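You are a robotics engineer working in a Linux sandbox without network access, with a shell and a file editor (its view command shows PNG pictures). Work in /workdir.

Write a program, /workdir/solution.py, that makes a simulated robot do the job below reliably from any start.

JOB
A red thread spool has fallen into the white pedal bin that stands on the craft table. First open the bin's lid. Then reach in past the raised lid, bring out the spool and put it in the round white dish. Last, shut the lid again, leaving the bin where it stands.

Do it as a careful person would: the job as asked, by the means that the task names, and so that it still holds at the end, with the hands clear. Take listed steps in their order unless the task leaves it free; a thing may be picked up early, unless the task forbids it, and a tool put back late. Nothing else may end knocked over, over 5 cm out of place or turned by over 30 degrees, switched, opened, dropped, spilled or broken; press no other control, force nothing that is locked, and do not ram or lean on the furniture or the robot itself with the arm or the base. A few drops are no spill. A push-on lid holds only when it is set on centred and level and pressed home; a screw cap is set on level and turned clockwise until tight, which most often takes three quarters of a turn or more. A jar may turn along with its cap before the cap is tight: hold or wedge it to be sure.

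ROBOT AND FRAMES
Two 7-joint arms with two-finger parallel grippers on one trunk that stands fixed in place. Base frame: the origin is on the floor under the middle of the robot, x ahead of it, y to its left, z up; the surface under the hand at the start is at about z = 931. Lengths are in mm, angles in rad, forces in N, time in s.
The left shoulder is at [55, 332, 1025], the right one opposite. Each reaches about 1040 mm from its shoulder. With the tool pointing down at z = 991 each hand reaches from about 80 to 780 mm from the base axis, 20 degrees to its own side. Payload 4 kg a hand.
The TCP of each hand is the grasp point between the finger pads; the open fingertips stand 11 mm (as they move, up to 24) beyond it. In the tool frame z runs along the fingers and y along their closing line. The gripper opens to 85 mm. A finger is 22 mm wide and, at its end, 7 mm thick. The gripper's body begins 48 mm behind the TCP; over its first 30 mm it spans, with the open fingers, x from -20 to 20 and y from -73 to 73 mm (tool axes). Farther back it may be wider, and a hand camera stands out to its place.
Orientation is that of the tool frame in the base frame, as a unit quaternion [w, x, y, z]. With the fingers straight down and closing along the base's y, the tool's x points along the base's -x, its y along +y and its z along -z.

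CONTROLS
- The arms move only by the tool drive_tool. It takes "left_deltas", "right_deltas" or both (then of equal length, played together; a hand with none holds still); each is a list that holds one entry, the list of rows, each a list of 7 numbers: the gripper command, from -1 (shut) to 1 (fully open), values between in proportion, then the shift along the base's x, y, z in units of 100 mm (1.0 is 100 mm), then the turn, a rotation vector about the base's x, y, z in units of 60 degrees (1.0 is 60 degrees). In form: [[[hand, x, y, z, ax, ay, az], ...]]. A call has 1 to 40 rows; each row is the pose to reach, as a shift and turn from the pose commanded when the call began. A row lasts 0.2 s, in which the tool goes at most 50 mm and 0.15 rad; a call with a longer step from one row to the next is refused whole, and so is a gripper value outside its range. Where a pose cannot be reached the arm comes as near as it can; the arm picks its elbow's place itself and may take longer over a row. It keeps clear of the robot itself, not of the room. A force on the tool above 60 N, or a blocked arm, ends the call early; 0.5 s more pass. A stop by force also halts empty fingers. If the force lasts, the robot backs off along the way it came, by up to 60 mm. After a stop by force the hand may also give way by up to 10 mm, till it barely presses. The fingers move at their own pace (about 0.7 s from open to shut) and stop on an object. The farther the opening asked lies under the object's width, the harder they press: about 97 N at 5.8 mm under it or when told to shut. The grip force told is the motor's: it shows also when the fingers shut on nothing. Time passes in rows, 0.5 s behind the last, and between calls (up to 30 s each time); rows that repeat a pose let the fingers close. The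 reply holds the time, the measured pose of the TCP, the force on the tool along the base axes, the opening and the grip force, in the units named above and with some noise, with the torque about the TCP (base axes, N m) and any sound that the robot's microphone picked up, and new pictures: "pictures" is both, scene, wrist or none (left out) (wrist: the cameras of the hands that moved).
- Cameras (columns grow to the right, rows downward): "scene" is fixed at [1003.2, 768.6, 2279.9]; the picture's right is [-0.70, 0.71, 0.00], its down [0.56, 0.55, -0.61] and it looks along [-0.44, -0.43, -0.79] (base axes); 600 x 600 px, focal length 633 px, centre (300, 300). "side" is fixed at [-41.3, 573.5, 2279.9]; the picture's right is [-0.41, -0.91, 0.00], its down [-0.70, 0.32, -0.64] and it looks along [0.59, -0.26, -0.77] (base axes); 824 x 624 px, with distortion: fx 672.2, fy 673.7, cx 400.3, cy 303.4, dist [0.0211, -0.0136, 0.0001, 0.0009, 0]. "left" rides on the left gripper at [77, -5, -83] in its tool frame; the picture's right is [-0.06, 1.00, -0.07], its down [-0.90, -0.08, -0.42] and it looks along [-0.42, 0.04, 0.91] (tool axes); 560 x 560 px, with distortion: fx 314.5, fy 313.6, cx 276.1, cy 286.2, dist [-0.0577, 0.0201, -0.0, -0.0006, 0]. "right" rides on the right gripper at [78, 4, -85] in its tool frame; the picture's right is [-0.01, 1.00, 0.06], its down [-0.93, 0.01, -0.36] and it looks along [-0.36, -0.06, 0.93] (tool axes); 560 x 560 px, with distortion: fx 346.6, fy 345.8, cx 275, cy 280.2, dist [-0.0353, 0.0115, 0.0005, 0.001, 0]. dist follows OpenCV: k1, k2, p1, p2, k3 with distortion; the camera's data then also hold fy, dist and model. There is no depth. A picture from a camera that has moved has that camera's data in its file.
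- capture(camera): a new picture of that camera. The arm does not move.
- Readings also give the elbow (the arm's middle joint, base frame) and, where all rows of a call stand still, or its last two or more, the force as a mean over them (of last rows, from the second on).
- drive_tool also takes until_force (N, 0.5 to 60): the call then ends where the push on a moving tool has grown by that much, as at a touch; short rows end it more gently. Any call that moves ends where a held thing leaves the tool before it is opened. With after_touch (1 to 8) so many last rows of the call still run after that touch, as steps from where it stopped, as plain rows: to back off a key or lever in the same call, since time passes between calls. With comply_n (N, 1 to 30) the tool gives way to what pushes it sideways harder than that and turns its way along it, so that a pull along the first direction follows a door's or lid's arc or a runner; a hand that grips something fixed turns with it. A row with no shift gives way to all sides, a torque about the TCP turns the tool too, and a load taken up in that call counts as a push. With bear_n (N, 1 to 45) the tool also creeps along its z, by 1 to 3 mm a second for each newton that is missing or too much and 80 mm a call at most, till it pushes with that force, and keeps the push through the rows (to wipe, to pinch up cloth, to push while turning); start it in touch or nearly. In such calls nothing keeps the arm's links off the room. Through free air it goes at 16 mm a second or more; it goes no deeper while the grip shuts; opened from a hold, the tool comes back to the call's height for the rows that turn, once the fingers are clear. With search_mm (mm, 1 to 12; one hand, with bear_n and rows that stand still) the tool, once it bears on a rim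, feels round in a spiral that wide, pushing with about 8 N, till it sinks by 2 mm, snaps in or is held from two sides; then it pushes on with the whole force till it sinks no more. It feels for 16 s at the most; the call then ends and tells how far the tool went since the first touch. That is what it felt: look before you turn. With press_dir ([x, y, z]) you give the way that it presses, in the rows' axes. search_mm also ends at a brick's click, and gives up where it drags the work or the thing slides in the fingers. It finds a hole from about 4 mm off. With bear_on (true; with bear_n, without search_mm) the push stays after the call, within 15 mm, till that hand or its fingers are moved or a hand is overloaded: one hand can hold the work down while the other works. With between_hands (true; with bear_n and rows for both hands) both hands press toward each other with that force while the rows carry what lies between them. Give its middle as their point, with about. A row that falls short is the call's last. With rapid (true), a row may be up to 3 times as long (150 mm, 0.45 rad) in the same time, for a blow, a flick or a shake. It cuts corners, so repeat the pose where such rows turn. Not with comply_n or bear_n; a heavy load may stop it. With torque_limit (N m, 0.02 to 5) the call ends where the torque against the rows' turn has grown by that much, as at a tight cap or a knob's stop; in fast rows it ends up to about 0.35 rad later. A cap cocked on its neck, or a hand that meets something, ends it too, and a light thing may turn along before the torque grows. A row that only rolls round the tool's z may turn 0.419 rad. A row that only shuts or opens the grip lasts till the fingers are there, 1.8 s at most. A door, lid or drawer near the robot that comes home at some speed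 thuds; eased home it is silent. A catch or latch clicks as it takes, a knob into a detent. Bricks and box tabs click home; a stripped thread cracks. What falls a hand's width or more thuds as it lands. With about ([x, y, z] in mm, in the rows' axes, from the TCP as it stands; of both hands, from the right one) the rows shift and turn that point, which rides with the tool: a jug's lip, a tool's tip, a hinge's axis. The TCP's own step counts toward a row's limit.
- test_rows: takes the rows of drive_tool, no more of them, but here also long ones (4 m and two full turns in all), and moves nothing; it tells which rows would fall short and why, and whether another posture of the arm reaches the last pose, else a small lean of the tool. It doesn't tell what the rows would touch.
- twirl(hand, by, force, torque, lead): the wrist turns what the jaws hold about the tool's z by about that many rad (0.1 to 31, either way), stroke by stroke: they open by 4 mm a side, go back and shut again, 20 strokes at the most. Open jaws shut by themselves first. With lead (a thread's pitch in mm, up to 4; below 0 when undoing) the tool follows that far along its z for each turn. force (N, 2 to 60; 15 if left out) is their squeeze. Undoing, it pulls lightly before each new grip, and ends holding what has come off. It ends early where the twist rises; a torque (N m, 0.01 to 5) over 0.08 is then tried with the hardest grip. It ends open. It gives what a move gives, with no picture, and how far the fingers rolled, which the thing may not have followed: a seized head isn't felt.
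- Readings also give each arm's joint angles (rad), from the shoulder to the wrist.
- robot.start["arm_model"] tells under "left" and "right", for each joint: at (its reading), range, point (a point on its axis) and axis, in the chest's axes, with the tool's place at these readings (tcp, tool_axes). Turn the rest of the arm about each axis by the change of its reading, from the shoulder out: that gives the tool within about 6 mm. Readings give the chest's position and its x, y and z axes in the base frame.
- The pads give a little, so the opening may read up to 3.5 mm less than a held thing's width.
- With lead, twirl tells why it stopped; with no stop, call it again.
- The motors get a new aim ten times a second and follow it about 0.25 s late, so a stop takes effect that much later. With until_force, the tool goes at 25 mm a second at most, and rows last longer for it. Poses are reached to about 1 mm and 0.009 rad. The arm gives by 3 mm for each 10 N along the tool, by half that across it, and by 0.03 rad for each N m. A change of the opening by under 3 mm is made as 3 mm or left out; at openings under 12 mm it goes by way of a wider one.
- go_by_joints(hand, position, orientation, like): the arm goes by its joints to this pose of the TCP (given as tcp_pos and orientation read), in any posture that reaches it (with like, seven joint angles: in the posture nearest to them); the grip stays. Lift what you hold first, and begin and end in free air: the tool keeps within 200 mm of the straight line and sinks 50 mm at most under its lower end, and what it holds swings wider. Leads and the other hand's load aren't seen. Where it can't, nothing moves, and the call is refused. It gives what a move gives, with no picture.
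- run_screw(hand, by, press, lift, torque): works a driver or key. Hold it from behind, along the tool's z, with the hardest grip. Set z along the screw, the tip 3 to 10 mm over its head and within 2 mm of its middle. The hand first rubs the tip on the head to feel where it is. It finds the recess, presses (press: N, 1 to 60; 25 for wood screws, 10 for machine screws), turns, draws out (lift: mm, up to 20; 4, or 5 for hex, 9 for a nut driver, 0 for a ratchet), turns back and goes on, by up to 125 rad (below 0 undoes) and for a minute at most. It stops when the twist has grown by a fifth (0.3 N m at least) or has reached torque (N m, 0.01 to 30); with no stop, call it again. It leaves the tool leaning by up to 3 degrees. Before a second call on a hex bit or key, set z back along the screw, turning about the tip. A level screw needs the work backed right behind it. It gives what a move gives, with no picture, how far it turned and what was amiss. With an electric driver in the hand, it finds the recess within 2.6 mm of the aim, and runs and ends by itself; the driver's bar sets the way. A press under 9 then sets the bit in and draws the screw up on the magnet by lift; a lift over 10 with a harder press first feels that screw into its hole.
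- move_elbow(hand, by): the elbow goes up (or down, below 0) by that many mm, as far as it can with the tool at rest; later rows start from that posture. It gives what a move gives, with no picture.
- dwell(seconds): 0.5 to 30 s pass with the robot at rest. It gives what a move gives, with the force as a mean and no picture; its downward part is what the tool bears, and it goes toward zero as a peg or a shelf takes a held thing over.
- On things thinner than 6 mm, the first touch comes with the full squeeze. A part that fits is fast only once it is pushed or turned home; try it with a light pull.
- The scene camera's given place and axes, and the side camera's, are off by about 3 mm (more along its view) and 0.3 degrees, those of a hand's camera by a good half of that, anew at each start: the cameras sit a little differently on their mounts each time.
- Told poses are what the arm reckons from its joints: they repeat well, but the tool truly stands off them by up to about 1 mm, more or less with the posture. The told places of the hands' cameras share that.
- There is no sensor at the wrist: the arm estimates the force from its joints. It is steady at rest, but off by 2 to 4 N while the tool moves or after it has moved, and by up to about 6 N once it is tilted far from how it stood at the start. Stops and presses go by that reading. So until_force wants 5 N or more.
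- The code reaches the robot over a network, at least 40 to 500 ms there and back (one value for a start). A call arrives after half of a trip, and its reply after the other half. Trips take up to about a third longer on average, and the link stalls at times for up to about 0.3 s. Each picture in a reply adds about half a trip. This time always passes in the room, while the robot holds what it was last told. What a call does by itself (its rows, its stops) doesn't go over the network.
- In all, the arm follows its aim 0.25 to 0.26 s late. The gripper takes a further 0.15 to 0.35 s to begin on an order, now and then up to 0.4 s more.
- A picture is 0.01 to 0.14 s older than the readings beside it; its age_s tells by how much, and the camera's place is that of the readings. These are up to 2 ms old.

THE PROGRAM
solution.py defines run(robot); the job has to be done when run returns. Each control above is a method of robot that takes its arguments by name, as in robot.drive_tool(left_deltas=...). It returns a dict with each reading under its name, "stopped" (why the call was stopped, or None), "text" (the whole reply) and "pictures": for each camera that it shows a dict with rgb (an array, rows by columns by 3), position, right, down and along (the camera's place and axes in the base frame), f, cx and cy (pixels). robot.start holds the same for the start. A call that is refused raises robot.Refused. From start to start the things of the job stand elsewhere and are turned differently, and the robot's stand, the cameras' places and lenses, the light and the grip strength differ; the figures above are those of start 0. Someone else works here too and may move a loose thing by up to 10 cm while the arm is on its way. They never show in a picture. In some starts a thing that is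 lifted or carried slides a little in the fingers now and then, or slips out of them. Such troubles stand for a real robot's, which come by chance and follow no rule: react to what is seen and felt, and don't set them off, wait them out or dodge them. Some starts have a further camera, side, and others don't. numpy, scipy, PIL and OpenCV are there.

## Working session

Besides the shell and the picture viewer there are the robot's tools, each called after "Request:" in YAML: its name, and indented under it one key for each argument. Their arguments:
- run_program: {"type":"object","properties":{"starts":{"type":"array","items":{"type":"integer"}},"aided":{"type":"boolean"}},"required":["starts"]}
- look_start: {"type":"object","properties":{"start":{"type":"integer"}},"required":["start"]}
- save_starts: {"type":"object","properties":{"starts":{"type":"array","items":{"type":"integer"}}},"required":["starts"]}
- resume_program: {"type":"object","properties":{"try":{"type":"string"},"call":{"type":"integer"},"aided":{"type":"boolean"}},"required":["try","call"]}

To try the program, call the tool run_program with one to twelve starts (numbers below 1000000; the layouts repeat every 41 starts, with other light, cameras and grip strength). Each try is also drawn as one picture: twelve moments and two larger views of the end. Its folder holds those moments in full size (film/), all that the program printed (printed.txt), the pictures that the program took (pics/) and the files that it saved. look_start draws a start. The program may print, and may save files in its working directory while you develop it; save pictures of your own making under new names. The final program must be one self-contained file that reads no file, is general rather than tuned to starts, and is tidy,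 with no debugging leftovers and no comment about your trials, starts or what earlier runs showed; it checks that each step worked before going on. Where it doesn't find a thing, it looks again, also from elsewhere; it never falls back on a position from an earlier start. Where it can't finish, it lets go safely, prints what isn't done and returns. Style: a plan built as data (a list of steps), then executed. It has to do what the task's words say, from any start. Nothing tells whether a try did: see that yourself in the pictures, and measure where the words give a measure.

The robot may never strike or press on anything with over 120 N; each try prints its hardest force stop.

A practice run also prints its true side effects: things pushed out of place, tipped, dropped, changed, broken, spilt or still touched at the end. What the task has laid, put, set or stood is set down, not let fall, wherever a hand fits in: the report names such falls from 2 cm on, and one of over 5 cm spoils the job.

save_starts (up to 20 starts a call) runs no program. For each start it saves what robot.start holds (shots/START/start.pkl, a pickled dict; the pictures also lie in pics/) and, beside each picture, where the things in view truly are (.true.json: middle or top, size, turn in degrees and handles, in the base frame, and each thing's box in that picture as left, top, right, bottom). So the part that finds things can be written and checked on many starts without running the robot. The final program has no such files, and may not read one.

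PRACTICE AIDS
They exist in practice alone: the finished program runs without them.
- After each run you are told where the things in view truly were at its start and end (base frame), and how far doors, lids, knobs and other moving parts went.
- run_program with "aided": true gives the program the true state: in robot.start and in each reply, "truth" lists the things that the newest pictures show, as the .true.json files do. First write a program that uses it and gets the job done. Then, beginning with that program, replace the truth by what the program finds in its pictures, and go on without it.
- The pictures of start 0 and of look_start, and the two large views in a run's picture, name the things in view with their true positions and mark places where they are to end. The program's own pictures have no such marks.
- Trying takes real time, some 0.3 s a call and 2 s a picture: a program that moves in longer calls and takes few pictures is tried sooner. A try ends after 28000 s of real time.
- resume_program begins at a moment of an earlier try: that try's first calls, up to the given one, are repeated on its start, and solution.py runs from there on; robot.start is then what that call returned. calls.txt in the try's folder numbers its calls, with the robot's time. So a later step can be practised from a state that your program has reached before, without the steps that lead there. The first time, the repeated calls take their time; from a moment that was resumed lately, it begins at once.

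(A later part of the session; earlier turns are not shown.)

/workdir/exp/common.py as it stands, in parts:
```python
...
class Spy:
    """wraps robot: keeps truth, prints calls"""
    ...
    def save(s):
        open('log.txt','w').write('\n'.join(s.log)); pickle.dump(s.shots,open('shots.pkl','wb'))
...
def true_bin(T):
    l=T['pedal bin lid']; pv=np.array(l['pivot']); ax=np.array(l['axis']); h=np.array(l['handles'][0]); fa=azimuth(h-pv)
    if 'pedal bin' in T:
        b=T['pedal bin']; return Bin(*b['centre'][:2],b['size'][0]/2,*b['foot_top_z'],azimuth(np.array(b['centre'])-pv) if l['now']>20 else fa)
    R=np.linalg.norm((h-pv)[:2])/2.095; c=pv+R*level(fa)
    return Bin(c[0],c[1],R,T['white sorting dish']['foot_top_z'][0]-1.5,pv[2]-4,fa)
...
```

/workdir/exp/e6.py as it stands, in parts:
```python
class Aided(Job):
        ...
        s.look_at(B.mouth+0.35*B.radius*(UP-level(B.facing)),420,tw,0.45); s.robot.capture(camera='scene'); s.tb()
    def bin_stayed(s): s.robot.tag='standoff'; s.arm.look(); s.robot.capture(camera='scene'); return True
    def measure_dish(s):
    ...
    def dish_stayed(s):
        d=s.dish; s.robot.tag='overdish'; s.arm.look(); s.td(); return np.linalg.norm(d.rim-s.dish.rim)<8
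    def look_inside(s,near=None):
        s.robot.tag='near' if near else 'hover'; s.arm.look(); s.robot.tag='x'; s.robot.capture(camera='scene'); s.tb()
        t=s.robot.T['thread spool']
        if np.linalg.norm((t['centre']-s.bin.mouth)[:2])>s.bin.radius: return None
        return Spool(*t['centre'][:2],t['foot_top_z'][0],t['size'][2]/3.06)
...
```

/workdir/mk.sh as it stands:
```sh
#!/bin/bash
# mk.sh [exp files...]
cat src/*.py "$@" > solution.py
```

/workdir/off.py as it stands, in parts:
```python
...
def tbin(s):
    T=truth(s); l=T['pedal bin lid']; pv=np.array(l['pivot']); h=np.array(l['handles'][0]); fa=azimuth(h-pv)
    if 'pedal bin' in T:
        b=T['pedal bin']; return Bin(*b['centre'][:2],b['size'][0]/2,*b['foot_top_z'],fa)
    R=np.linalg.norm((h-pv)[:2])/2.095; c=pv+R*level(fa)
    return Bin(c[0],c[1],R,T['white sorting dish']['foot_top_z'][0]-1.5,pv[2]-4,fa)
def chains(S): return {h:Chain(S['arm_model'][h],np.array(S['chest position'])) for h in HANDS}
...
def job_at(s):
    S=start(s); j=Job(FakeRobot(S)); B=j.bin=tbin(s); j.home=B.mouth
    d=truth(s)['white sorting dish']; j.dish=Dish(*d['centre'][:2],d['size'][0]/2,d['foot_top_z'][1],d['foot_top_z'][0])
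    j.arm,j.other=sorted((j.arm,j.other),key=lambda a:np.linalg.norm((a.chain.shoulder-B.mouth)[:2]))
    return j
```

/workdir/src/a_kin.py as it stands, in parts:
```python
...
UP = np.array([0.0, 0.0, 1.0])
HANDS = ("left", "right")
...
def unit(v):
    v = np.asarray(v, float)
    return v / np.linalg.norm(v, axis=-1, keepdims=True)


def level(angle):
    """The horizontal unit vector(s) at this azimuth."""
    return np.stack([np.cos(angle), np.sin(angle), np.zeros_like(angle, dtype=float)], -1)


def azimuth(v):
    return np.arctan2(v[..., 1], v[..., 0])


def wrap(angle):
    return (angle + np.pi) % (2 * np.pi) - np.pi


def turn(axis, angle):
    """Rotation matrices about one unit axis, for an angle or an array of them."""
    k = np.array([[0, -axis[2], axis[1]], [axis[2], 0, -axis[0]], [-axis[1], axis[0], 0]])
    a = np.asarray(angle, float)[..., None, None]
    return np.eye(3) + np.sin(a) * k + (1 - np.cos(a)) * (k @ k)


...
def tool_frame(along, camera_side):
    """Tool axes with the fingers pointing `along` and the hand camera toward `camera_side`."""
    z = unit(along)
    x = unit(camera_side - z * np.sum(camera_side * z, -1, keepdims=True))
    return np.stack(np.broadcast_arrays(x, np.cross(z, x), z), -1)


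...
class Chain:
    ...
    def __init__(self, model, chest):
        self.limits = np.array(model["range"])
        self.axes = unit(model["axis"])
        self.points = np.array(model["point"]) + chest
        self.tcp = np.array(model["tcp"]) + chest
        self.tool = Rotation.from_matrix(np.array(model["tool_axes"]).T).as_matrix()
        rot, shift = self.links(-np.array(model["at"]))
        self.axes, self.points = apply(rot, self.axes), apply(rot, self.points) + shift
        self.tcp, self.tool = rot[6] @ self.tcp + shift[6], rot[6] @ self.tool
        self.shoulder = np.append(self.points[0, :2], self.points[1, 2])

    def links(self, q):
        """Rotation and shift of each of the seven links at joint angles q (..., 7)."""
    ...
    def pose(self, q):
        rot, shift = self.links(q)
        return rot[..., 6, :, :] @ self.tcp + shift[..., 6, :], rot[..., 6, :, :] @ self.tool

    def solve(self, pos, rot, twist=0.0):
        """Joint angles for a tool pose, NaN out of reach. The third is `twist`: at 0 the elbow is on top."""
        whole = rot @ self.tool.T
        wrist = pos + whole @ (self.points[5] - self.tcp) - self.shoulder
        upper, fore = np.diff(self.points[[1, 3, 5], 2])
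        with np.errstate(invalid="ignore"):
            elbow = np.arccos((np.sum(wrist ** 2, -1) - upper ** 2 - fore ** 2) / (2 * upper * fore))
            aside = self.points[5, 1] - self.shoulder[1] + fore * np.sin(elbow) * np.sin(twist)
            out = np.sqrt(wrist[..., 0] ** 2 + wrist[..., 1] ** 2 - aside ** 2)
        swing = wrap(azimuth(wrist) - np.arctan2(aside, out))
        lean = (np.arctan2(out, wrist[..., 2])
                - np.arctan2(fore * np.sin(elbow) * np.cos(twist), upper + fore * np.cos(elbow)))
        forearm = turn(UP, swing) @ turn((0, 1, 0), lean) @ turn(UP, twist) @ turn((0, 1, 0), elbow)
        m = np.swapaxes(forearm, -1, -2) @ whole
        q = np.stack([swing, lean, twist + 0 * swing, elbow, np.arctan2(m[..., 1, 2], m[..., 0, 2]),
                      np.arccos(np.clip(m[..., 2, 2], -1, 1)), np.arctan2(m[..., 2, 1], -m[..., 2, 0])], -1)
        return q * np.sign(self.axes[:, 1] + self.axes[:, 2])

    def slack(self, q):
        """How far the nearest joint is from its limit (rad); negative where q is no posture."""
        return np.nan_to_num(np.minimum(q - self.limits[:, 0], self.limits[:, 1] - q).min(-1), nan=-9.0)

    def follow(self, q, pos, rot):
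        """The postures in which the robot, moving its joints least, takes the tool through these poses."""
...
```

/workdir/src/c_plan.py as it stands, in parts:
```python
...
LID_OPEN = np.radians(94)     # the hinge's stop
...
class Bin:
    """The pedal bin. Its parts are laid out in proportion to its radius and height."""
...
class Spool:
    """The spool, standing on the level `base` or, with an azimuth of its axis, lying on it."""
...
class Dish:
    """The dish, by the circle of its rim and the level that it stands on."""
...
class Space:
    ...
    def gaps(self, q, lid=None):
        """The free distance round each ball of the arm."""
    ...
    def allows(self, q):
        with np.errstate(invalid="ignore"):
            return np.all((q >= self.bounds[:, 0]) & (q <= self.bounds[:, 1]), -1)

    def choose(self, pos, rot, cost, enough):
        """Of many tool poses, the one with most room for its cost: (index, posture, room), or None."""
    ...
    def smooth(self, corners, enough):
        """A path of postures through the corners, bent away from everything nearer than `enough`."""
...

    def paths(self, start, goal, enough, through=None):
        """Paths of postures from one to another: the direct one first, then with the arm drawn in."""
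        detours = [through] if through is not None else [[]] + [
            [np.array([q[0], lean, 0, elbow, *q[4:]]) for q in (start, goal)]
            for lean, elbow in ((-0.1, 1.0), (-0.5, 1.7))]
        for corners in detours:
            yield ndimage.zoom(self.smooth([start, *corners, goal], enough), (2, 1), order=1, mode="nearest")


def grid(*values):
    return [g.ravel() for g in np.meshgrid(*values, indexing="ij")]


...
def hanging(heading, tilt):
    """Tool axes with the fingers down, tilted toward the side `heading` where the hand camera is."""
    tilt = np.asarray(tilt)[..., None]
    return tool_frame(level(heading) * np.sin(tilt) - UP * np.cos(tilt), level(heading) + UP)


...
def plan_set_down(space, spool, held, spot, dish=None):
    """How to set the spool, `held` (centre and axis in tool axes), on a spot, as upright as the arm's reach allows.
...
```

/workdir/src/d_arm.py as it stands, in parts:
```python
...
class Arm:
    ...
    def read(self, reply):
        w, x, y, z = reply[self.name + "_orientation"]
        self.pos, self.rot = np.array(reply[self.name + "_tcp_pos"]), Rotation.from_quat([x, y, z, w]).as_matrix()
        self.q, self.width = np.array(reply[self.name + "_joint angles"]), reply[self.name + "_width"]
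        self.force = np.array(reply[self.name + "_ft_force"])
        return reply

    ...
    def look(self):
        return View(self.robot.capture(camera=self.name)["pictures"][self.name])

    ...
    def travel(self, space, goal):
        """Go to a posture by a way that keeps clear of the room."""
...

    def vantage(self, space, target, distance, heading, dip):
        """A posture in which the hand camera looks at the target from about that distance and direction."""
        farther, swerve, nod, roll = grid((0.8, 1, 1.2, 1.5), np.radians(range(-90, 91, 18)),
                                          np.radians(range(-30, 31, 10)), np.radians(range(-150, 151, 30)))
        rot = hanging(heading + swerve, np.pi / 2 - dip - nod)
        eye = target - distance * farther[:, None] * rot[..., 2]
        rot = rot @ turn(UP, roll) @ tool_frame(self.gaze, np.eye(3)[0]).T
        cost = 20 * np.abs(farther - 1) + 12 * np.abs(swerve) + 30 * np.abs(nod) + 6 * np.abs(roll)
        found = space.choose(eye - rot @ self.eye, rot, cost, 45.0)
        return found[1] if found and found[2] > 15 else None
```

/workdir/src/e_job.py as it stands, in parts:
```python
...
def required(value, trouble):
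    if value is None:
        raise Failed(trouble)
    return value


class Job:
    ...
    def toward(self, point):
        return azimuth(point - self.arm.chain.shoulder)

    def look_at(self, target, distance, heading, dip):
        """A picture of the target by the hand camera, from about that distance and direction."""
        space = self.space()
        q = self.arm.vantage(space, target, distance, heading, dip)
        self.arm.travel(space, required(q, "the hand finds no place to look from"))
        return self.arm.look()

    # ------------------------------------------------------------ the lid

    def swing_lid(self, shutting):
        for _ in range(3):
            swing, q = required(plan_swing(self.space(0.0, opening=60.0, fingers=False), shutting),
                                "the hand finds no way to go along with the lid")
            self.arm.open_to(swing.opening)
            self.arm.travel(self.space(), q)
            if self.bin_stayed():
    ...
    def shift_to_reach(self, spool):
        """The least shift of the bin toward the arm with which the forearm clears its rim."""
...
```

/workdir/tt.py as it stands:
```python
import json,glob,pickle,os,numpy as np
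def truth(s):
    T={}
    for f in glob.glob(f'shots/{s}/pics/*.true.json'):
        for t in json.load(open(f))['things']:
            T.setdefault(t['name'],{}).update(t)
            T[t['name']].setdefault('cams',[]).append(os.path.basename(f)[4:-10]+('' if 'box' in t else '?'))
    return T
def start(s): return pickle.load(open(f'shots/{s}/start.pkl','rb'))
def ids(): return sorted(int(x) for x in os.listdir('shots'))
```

View /tmp/m.png

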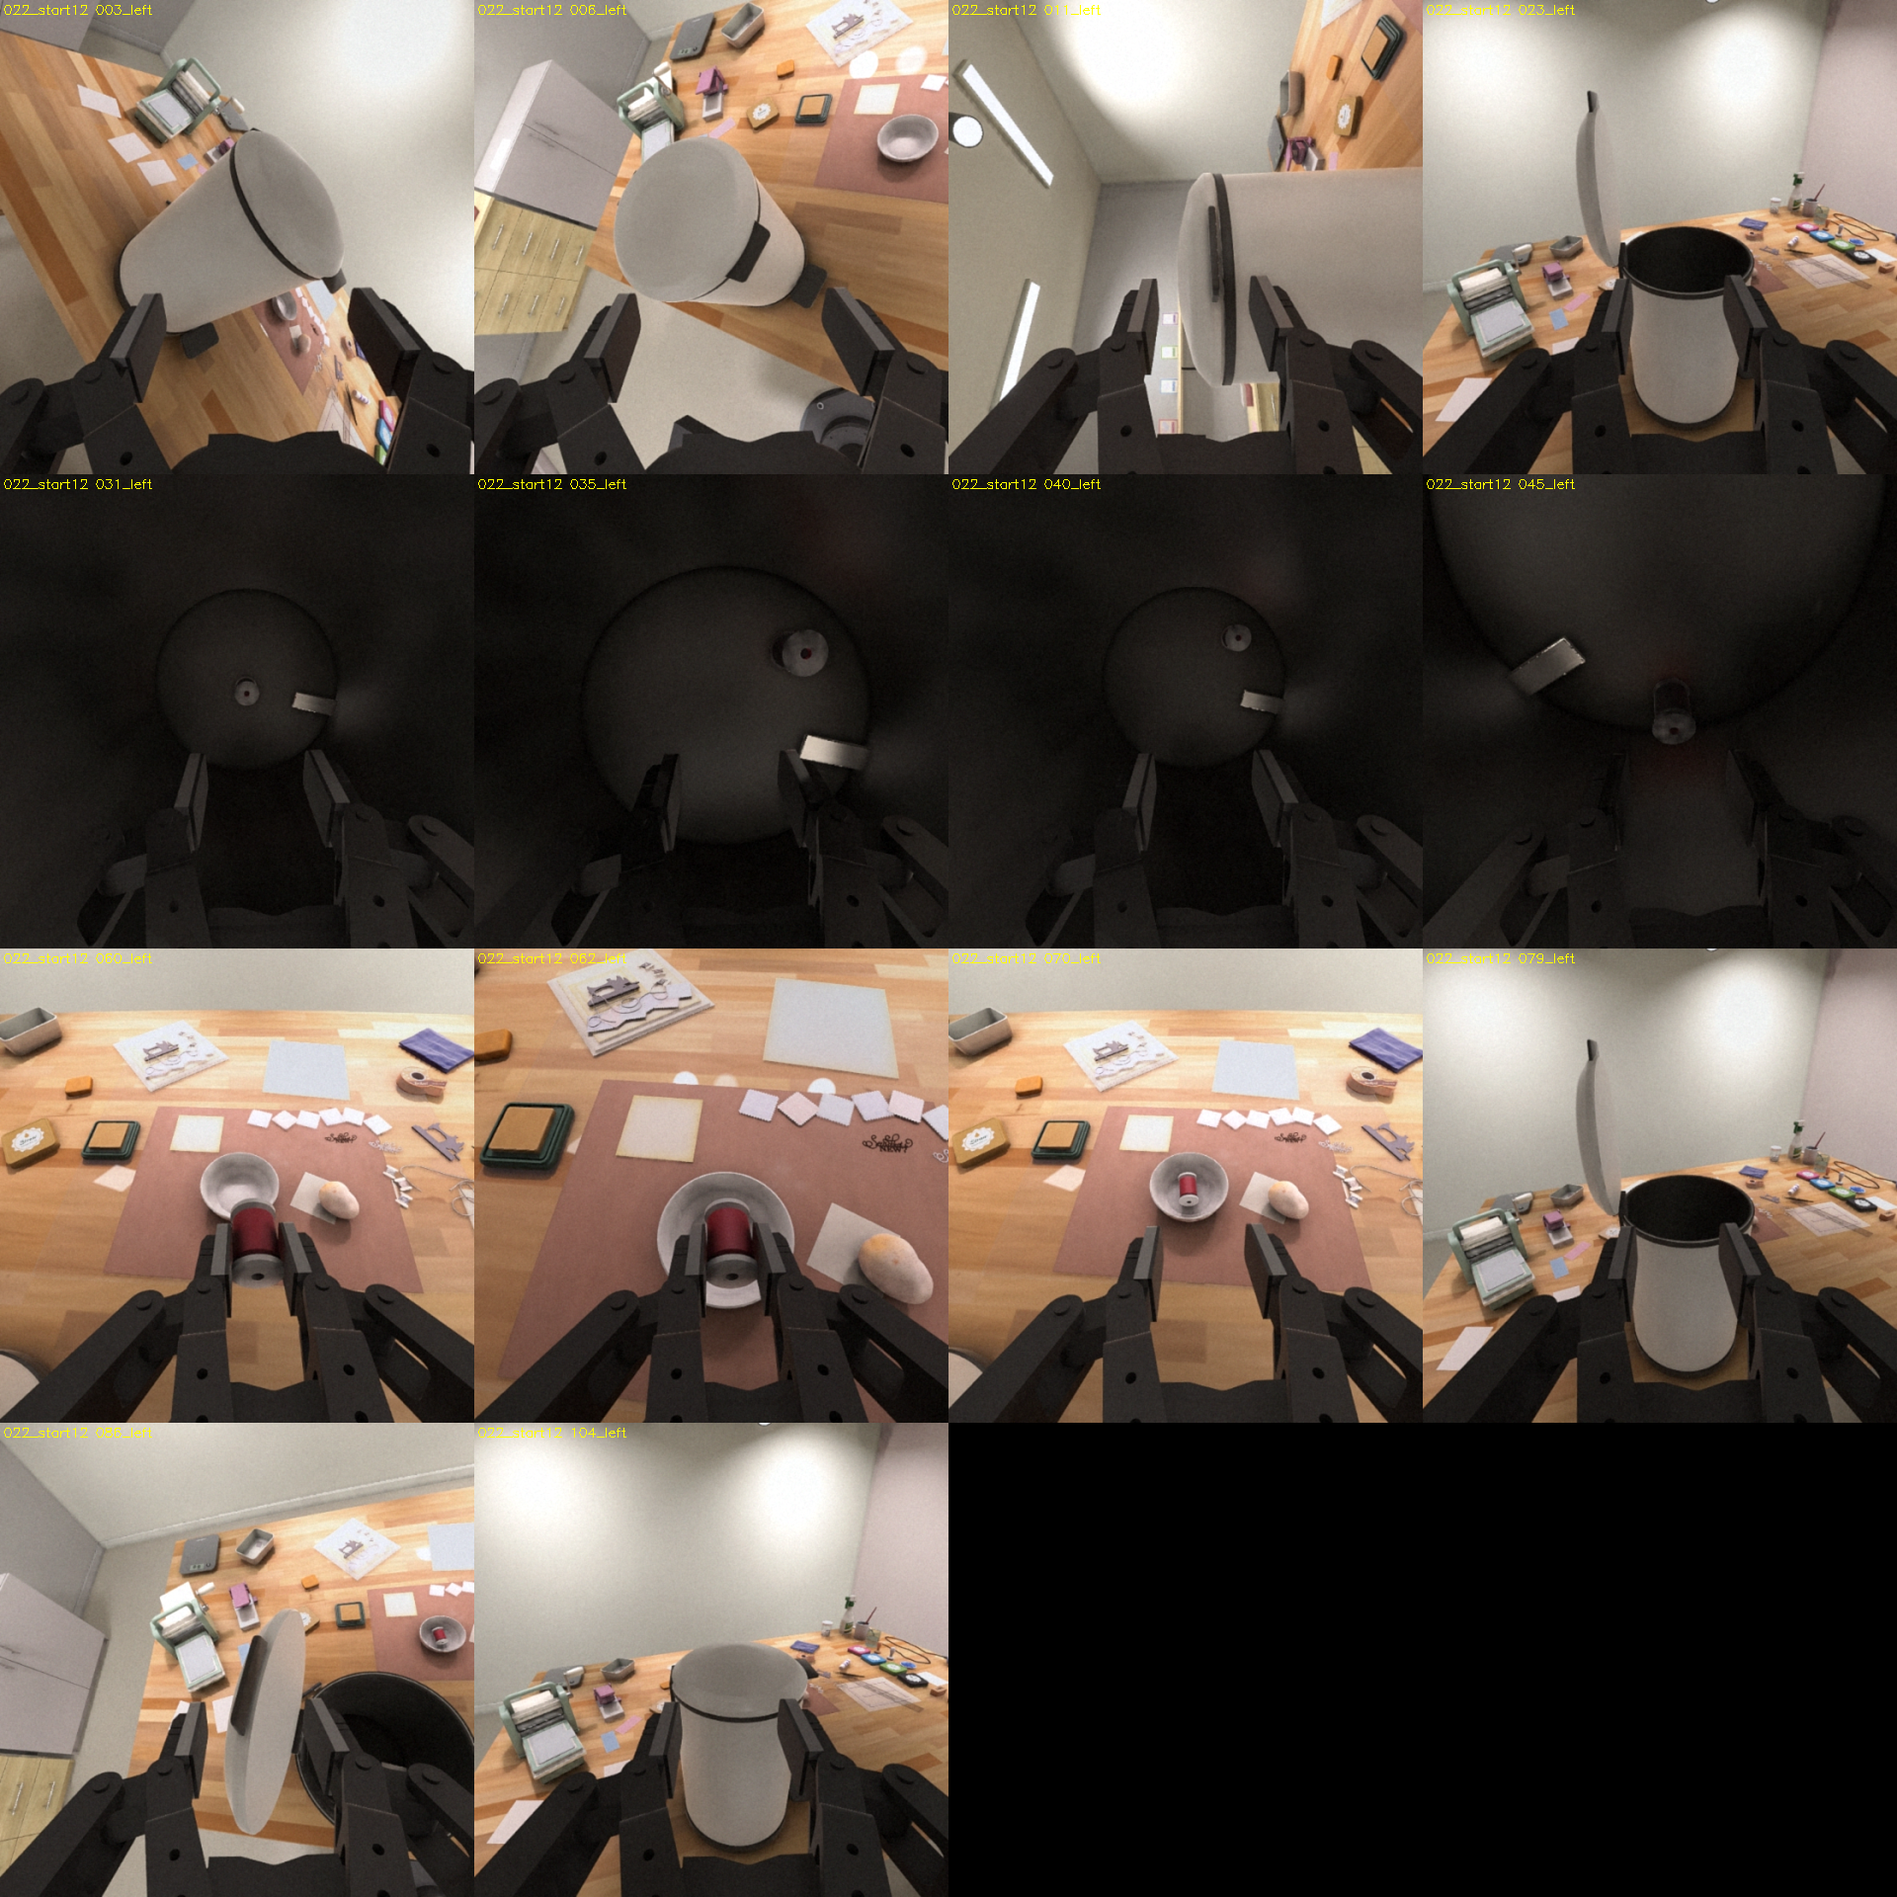

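```bash
cd /workdir && python3 - <<'E'
import re
p=open('src/c_plan.py').read()
a=p.index('    def paths(self'); b=p.index('def grid(')
p=p[:a]+'''    def paths(self, start, goal, enough):
        """Paths of postures from one to another: the direct one first, then wider and wider detours."""
        random = np.random.default_rng(0)
        corners = np.array([start, goal])
        for spread in (0.15, 0.3, 0.5, 0.8, 1.1):
            yield ndimage.zoom(self.smooth(corners, enough), (3, 1), order=1, mode="nearest")
            stops = np.clip([start, goal] + random.normal(0, spread, (120, 2, 7)) * [1, 1, 0, 1, 1, 1, 1], *self.bounds.T)
            detours = np.concatenate([np.linspace(a, b, 14, axis=1) for a, b in
                                      ((start, stops[:, 0]), (stops[:, 0], stops[:, 1]), (stops[:, 1], goal))], 1)
            strides = np.linalg.norm(np.gradient(detours, axis=1), axis=-1)
            corners = detours[np.argmin(np.sum(strides * (20 + np.maximum(enough - self.gaps(detours).min(-1), 0) ** 2), 1))]
            yield ndimage.zoom(corners, (3, 1), order=1, mode="nearest")


'''+p[b:]
p=p.replace('''        with np.errstate(invalid="ignore"):
            return np.all((q >= self.bounds[:, 0]) & (q <= self.bounds[:, 1]), -1)
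''','''        """Whether the joints are well within their limits, and the wrist is not right over the shoulder."""
        with np.errstate(invalid="ignore"):
            return np.all((q >= self.bounds[:, 0]) & (q <= self.bounds[:, 1]), -1) & (self.chain.outreach(q) > 110)
''')
open('src/c_plan.py','w').write(p)
k=open('src/a_kin.py').read()
k=k.replace('''        self.shoulder = np.append(self.points[0, :2], self.points[1, 2])
''','''        self.shoulder = np.append(self.points[0, :2], self.points[1, 2])
        self.upper, self.fore = np.diff(self.points[[1, 3, 5], 2])
''').replace("upper, fore = np.diff(self.points[[1, 3, 5], 2])\n        with","upper, fore = self.upper, self.fore\n        with")
k=k.replace('''    def slack(self, q):''','''    def outreach(self, q):
        """About how far the wrist stands out from the shoulder's upright axis."""
        return self.upper * np.sin(q[..., 1]) + self.fore * np.sin(q[..., 1] + q[..., 3])

    def slack(self, q):''')
open('src/a_kin.py','w').write(k)
d=open('src/d_arm.py').read()
a=d.index('    def vantage(')
d=d[:a]+'''    def vantage(self, space, target, place):
        """A posture in which the hand camera, near that place, has the target in view above the fingers."""
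        sight = target - place
        farther, swerve, nod, roll = grid((0.8, 0.9, 1, 1.2, 1.5), np.radians((-90, -65, -45, -25, -10, 0, 10, 25, 45, 65, 90)),
                                          np.radians(range(-30, 31, 10)), np.radians(range(-150, 151, 30)))
        rot = hanging(azimuth(sight) + swerve, np.arccos(-unit(sight)[2]) - nod)
        eye = target - np.linalg.norm(sight) * farther[:, None] * rot[..., 2]
        rot = rot @ turn(UP, roll) @ tool_frame(self.gaze + [0.22, 0, 0], np.eye(3)[0]).T
        cost = 0.04 * np.linalg.norm(eye - place, axis=1) + 15 * np.abs(nod) + 5 * np.abs(roll)
        found = space.choose(eye - rot @ self.eye, rot, cost, 45.0)
        return found[1] if found and found[2] > 15 else None
'''
open('src/d_arm.py','w').write(d)
e=open('src/e_job.py').read()
a=e.index('    def look_at('); b=e.index('    # ------------------------------------------------------------ the lid')
e=e[:a]+'''    def face(self, target, place):
        """Bring the hand camera to about that place, looking at the target."""
        space = self.space()
        self.arm.travel(space, required(self.arm.vantage(space, target, place), "the hand finds no place to look from"))

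    def face_from(self, target, distance, heading, dip):
        self.face(target, target + distance * (np.sin(dip) * UP - np.cos(dip) * level(heading)))

    def post_lookout(self):
        """The arm nearer the bin does the work; the other watches it from its own side."""
        self.other, self.arm = sorted((self.arm, self.other), key=lambda a: np.linalg.norm(a.chain.shoulder - self.bin.mouth))
        x, y, _ = self.arm.chain.shoulder
        try:
            self.face(self.bin.mouth - 30 * UP, np.array([x + 300, 1.25 * y, self.bin.top + 170]))
        finally:
            self.arm, self.other = self.other, self.arm

'''+e[b:]
open('src/e_job.py','w').write(e)
E
cat > exp/e7.py <<'E'

class Aided(Job):
    def tb(s):
        T=s.robot.T; l=T['pedal bin lid']; B=s.bin
        f=np.cross(unit(l['axis']),UP); f=f*np.sign(f@level(B.facing))
        if abs(wrap(azimuth(f)-B.facing))<0.012: f=level(B.facing)
        c=np.array(l['pivot'])+B.radius*f
        s.bin=Bin(c[0],c[1],B.radius,B.foot,B.top,azimuth(f)); s.lid=np.radians(l['now'])
    def td(s):
        d=s.robot.T['white sorting dish']; s.dish=Dish(*d['centre'][:2],d['size'][0]/2,d['foot_top_z'][1],d['foot_top_z'][0])
    def snap(s,tag): s.robot.tag=tag; s.arm.look(); s.other.look(); s.robot.capture(camera='scene')
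    def measure_bin(s): s.snap('lid'); s.tb()
    def bin_stayed(s):
        B=s.bin; s.snap('standoff'); s.tb(); return np.linalg.norm(B.mouth-s.bin.mouth)<5
    def measure_dish(s):
        s.robot.tag='dish'; s.face_from(s.dish.rim,330,s.toward(s.dish.rim),1.0); s.arm.look(); s.robot.capture(camera='scene'); s.td()
    def dish_stayed(s):
        d=s.dish; s.robot.tag='overdish'; s.arm.look(); s.td(); return np.linalg.norm(d.rim-s.dish.rim)<8
    def look_inside(s,near=None):
        s.robot.tag='near' if near else 'hover'; s.arm.look(); s.robot.tag='x'; s.other.look(); s.tb()
        t=s.robot.T['thread spool']
        if np.linalg.norm((t['centre']-s.bin.mouth)[:2])>s.bin.radius: return None
        return Spool(*t['centre'][:2],t['foot_top_z'][0],t['size'][2]/3.06)
def run(robot):
    robot=Spy(robot,False); T=robot.T
    j=Aided(robot); B=j.bin=true_bin(T); j.home=B.mouth; j.td(); d0=j.dish
    def survey():
        j.post_lookout(); robot.tag='bin'; j.other.look()
        j.face_from(B.mouth-100*UP,420,j.toward(B.mouth),0.6); j.arm.look()
        j.face_from(B.mouth+0.4*B.radius*level(B.facing)-30*UP,330,B.facing+np.pi,0.9); j.arm.look()
    try:
        for f in (survey,j.open_lid,j.fetch_spool,j.put_spool,j.measure_dish,j.restore_bin,j.shut_lid):
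            f(); robot.log.append('--- '+f.__name__)
            if f==j.fetch_spool: print('held',j.held and j.held[0],j.arm.width,'bin',(j.bin.mouth-j.home)[:2])
    except Exception as e: print('FAILED',f.__name__,repr(e))
    print('dish moved',j.dish.rim-d0.rim)
    robot.save()
E
cat >> off.py <<'E'
class Kin:
    """kinematic stand-in for the robot"""
    class Refused(Exception): pass
    def __init__(s,S): s.start=S; s.C=chains(S); s.q={h:np.array(S[h+'_joint angles']) for h in HANDS}; s.w={h:85. for h in HANDS}; s.n=0; s.hold=0
    def reply(s):
        o={'stopped':None}; s.n+=1
        for h in HANDS:
            p,r=s.C[h].pose(s.q[h]); x,y,z,w=Rotation.from_matrix(r).as_quat()
            o.update({h+'_tcp_pos':p,h+'_orientation':[w,x,y,z],h+'_joint angles':s.q[h],h+'_width':s.w[h]+(7 if s.w[h]<26 else 0),h+'_ft_force':[0,0,0]})
        return o
    def go_by_joints(s,hand,like,**k): s.q[hand]=np.array(like); return s.reply()
    def move_elbow(s,hand,by): s.q[hand]=s.C[hand].solve(*s.C[hand].pose(s.q[hand])); return s.reply()
    def drive_tool(s,**k):
        h='left' if 'left_deltas' in k else 'right'; rows=np.array(k[h+'_deltas'][0]); p,r=s.C[h].pose(s.q[h])
        s.q[h]=s.C[h].follow(s.q[h],p+100*rows[:,1:4],Rotation.from_rotvec(rows[:,4:]*np.radians(60)).as_matrix()@r)[-1]; s.w[h]=(rows[-1,0]+1)*42.5
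        return s.reply()
E
cat > dry.py <<'E'
from off import *
import sys
class Dry(Job):
    def measure_bin(s): pass
    def bin_stayed(s): return True
    def measure_dish(s): s.face_from(s.dish.rim,330,s.toward(s.dish.rim),1.0)
    def dish_stayed(s): return True
    def look_inside(s,near=None): return Spool(*s.bin.mouth[:2],s.bin.floor,14.5)
for s in map(int,sys.argv[1:]):
    j0=job_at(s); r=Kin(start(s)); j=Dry(r); B=j.bin=j0.bin; j.home=B.mouth; j.dish=j0.dish; t=time.time(); out=[]
    def survey():
        j.post_lookout(); out.append((j.other.name,j.other.pos.round(),j.other.q))
        j.face_from(B.mouth-100*UP,420,j.toward(B.mouth),0.6)
        j.face_from(B.mouth+0.4*B.radius*level(B.facing)-30*UP,330,B.facing+np.pi,0.9)
    try:
        for f in (survey,j.open_lid,j.fetch_spool,j.put_spool,j.measure_dish,j.restore_bin,j.shut_lid):
            f()
            if f==j.fetch_spool: out.append(round(np.linalg.norm(j.bin.mouth-j.home)))
    except Failed as e: out.append(('FAILED',f.__name__,e))
    print(s,r.n,round(time.time()-t),*out,flush=True)
E
(python3 dry.py $(seq 0 14) > /tmp/a.txt 2>&1 & python3 dry.py $(seq 15 29) > /tmp/b.txt 2>&1; wait); cat /tmp/a.txt /tmp/b.txt
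```

```text
0 41 5 ('right', array([ 407., -143., 1357.]), array([-0.39, -0.02,  0.  ,  1.83, -1.48,  1.71,  1.82])) 0
1 41 5 ('right', array([ 407., -268., 1262.]), array([-0.74,  0.19,  0.  ,  1.93, -1.29,  1.92,  2.17])) 0
2 40 5 ('right', array([ 388., -232., 1299.]), array([-0.75, -0.01,  0.  ,  2.1 , -1.44,  1.86,  1.6 ])) 0
3 41 5 ('left', array([ 419.,  291., 1195.]), array([-0.81,  0.22,  0.  ,  2.04, -1.22,  1.77,  2.32])) 0
4 61 7 ('right', array([ 432., -289., 1390.]), array([-0.8 ,  0.04,  0.  ,  1.71, -1.52,  1.88,  1.76])) 55
5 37 5 ('right', array([ 393., -337., 1166.]), array([-0.94,  0.37,  0.  ,  2.05, -1.12,  1.88,  2.51])) 0
6 40 5 ('right', array([ 420., -262., 1222.]), array([-0.73,  0.27,  0.  ,  2.09, -1.34,  1.86,  2.38])) 0
7 43 5 ('right', array([ 388., -251., 1295.]), array([-0.81,  0.  ,  0.  ,  2.07, -1.39,  1.88,  1.59])) 0
8 44 5 ('right', array([ 380., -237., 1288.]), array([-0.77,  0.02,  0.  ,  2.1 , -1.39,  1.89,  1.64])) 0
9 38 5 ('left', array([ 391.,  336., 1176.]), array([-0.97,  0.32,  0.  ,  2.07, -1.13,  1.87,  2.47])) 0
10 44 6 ('right', array([ 410., -262., 1286.]), array([-0.74,  0.13,  0.  ,  1.94, -1.35,  1.91,  2.11])) 0
11 45 7 ('right', array([ 430., -184., 1348.]), array([-0.49,  0.05,  0.  ,  1.77, -1.45,  1.77,  1.83])) 0
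12 41 5 ('right', array([ 413., -259., 1203.]), array([-0.74,  0.3 ,  0.  ,  2.14, -1.32,  1.85,  2.47])) 0
13 60 8 ('right', array([ 376., -111., 1416.]), array([-0.29,  0.01,  0.  ,  1.67, -1.55,  1.82,  1.67])) 38
14 39 5 ('left', array([ 391.,  340., 1180.]), array([-0.96,  0.31,  0.  ,  2.01, -1.11,  1.89,  2.42])) 0
15 44 6 ('right', array([ 408., -251., 1210.]), array([-0.69,  0.31,  0.  ,  2.07, -1.28,  1.89,  2.42])) 0
16 43 4 ('right', array([ 367., -115., 1363.]), array([-0.33, -0.02,  0.  ,  1.86, -1.51,  1.8 ,  1.84])) 0
17 45 6 ('right', array([ 430., -168., 1297.]), array([-0.44,  0.12,  0.  ,  1.93, -1.47,  1.76,  2.06])) 0
18 40 4 ('left', array([ 412.,  349., 1292.]), array([-1.02,  0.08,  0.  ,  2.  , -1.4 ,  1.89,  2.11])) 0
19 27 3 ('right', array([ 434., -193., 1354.]), array([-0.51,  0.06,  0.  ,  1.83, -1.53,  1.78,  1.9 ])) 0 ('FAILED', 'put_spool', Failed('the place for the spool is out of reach'))
20 43 5 ('right', array([ 380., -233., 1388.]), array([-0.77, -0.1 ,  0.  ,  1.88, -1.53,  1.91,  1.27])) 0
21 63 10 ('right', array([ 399., -144., 1409.]), array([-0.39,  0.01,  0.  ,  1.66, -1.53,  1.81,  1.68])) 128
22 56 9 ('left', array([ 434.,  281., 1354.]), array([-0.78,  0.06,  0.  ,  1.83, -1.5 ,  1.86,  1.9 ])) 91
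23 45 5 ('right', array([ 420., -174., 1225.]), array([-0.46,  0.23,  0.  ,  2.04, -1.37,  1.76,  2.28])) 0
24 56 8 ('right', array([ 406., -120., 1393.]), array([-0.32, -0.03,  0.  ,  1.78, -1.57,  1.69,  1.75])) 79
25 40 5 ('right', array([ 398., -344., 1156.]), array([-0.98,  0.37,  0.  ,  2.09, -1.13,  1.83,  2.53])) 0
26 57 11 ('right', array([ 418., -124., 1433.]), array([-0.32,  0.  ,  0.  ,  1.73, -1.67,  1.7 ,  1.72])) 107
27 38 4 ('right', array([ 369., -323., 1173.]), array([-1.02,  0.32,  0.  ,  2.21, -1.13,  1.89,  2.1 ])) 0
28 37 5 ('right', array([ 413., -254., 1171.]), array([-0.72,  0.32,  0.  ,  2.15, -1.26,  1.78,  2.5 ])) 0
29 41 5 ('right', array([ 408., -248., 1175.]), array([-0.7 ,  0.37,  0.  ,  2.15, -1.27,  1.83,  2.55])) 0
```

```bash
cd /workdir && cat > t1.py <<'E'
from off import *
for s in ids():
    j=job_at(s); out=[]
    sp=Spool(*j.bin.mouth[:2],j.bin.floor,14.5); j.spool=sp; j.lid=LID_OPEN
    for _ in 0,1:
        j.held=None; j.arm.width=48
        try: sh=round(np.linalg.norm(j.shift_to_reach(sp)))
        except Failed: sh=None
        j.held=(np.array([0,0,22.]),np.array([0,0,1.]))
        r=plan_set_down(j.space(55.0,fingers=False),sp,j.held,j.dish.floor,j.dish)
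        out.append((j.arm.name[0],sh,round(np.linalg.norm(j.dish.floor-j.arm.chain.shoulder)),None if r is None else round(np.degrees(np.arccos(-j.arm.chain.pose(r[0])[1][2,2])))))
        j.arm,j.other=j.other,j.arm
    print(s,j.dish.params.round(),*out)
E
python3 t1.py
```

```text
0 [932. 132.  56. 967. 932.] ('l', 0, 898, 42) ('r', None, 991, 56)
1 [945.  64.  58. 884. 848.] ('l', 0, 940, 50) ('r', 98, 983, 50)
2 [863. 218.  50. 906. 875.] ('l', 0, 823, 24) ('r', None, 983, 50)
3 [ 746. -447.   50.  829.  798.] ('r', 0, 730, 2) ('l', 0, 1059, None)
4 [ 915. -142.   56. 1001.  965.] ('l', 55, 978, 60) ('r', 125, 877, 40)
5 [888. 149.  52. 815. 783.] ('l', 0, 880, 28) ('r', 36, 985, 48)
6 [906.  95.  53. 845. 812.] ('l', 0, 902, 38) ('r', 69, 969, 48)
7 [861. 150.  52. 905. 873.] ('l', 0, 834, 30) ('r', 124, 945, 46)
8 [843. 150.  49. 890. 859.] ('l', 0, 819, 22) ('r', None, 932, 42)
9 [ 707. -560.   50.  820.  789.] ('r', 0, 724, 0) ('l', 36, 1124, None)
10 [907. 119.  58. 909. 873.] ('l', 0, 885, 38) ('r', 109, 969, 50)
11 [837. 182.  62. 980. 941.] ('l', 0, 795, 30) ('r', None, 934, 48)
12 [907.  34.  50. 843. 812.] ('l', 0, 920, 38) ('r', 66, 945, 42)
13 [ 752.  497.   59. 1035.  998.] ('l', 38, 712, 18) ('r', None, 1079, None)
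14 [ 771. -545.   51.  817.  786.] ('r', 0, 778, 10) ('l', 52, 1151, None)
15 [886. 253.  52. 844. 812.] ('l', 0, 855, 34) ('r', 75, 1032, 72)
16 [832. 361.  55. 973. 939.] ('l', 0, 777, 22) ('r', None, 1039, None)
17 [899. 223.  50. 909. 878.] ('l', 0, 858, 30) ('r', None, 1015, 58)
18 [ 844. -397.   52.  889.  857.] ('r', 0, 803, 20) ('l', 55, 1081, None)
19 [1001. -109.   62.  991.  951.] ('l', 0, 1040, None) ('r', None, 969, 52)
20 [813. 266.  54. 965. 931.] ('l', 0, 760, 18) ('r', None, 964, 50)
21 [ 902.  181.   55. 1008.  973.] ('l', 128, 856, 36) ('r', None, 986, 58)
22 [ 704. -761.   54.  943.  907.] ('r', 91, 783, 20) ('l', None, 1272, None)
23 [893. 165.  56. 889. 854.] ('l', 0, 865, 34) ('r', 78, 983, 52)
24 [ 917.  242.   56. 1008.  973.] ('l', 79, 863, 38) ('r', None, 1031, None)
25 [934.  82.  50. 803. 772.] ('l', 0, 941, 40) ('r', 90, 997, 48)
26 [ 930.  149.   64. 1050. 1009.] ('l', 107, 889, 46) ('r', None, 993, 62)
27 [897. 203.  50. 808. 777.] ('l', 0, 880, 26) ('r', 84, 1021, 62)
28 [911. 238.  48. 811. 782.] ('l', 0, 888, 28) ('r', None, 1050, None)
29 [851. 257.  50. 815. 785.] ('l', 0, 828, 18) ('r', 106, 1012, 52)
```

```bash
cd /workdir
./mk.sh exp/common.py exp/e7.py
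```

```text
(no output)
```

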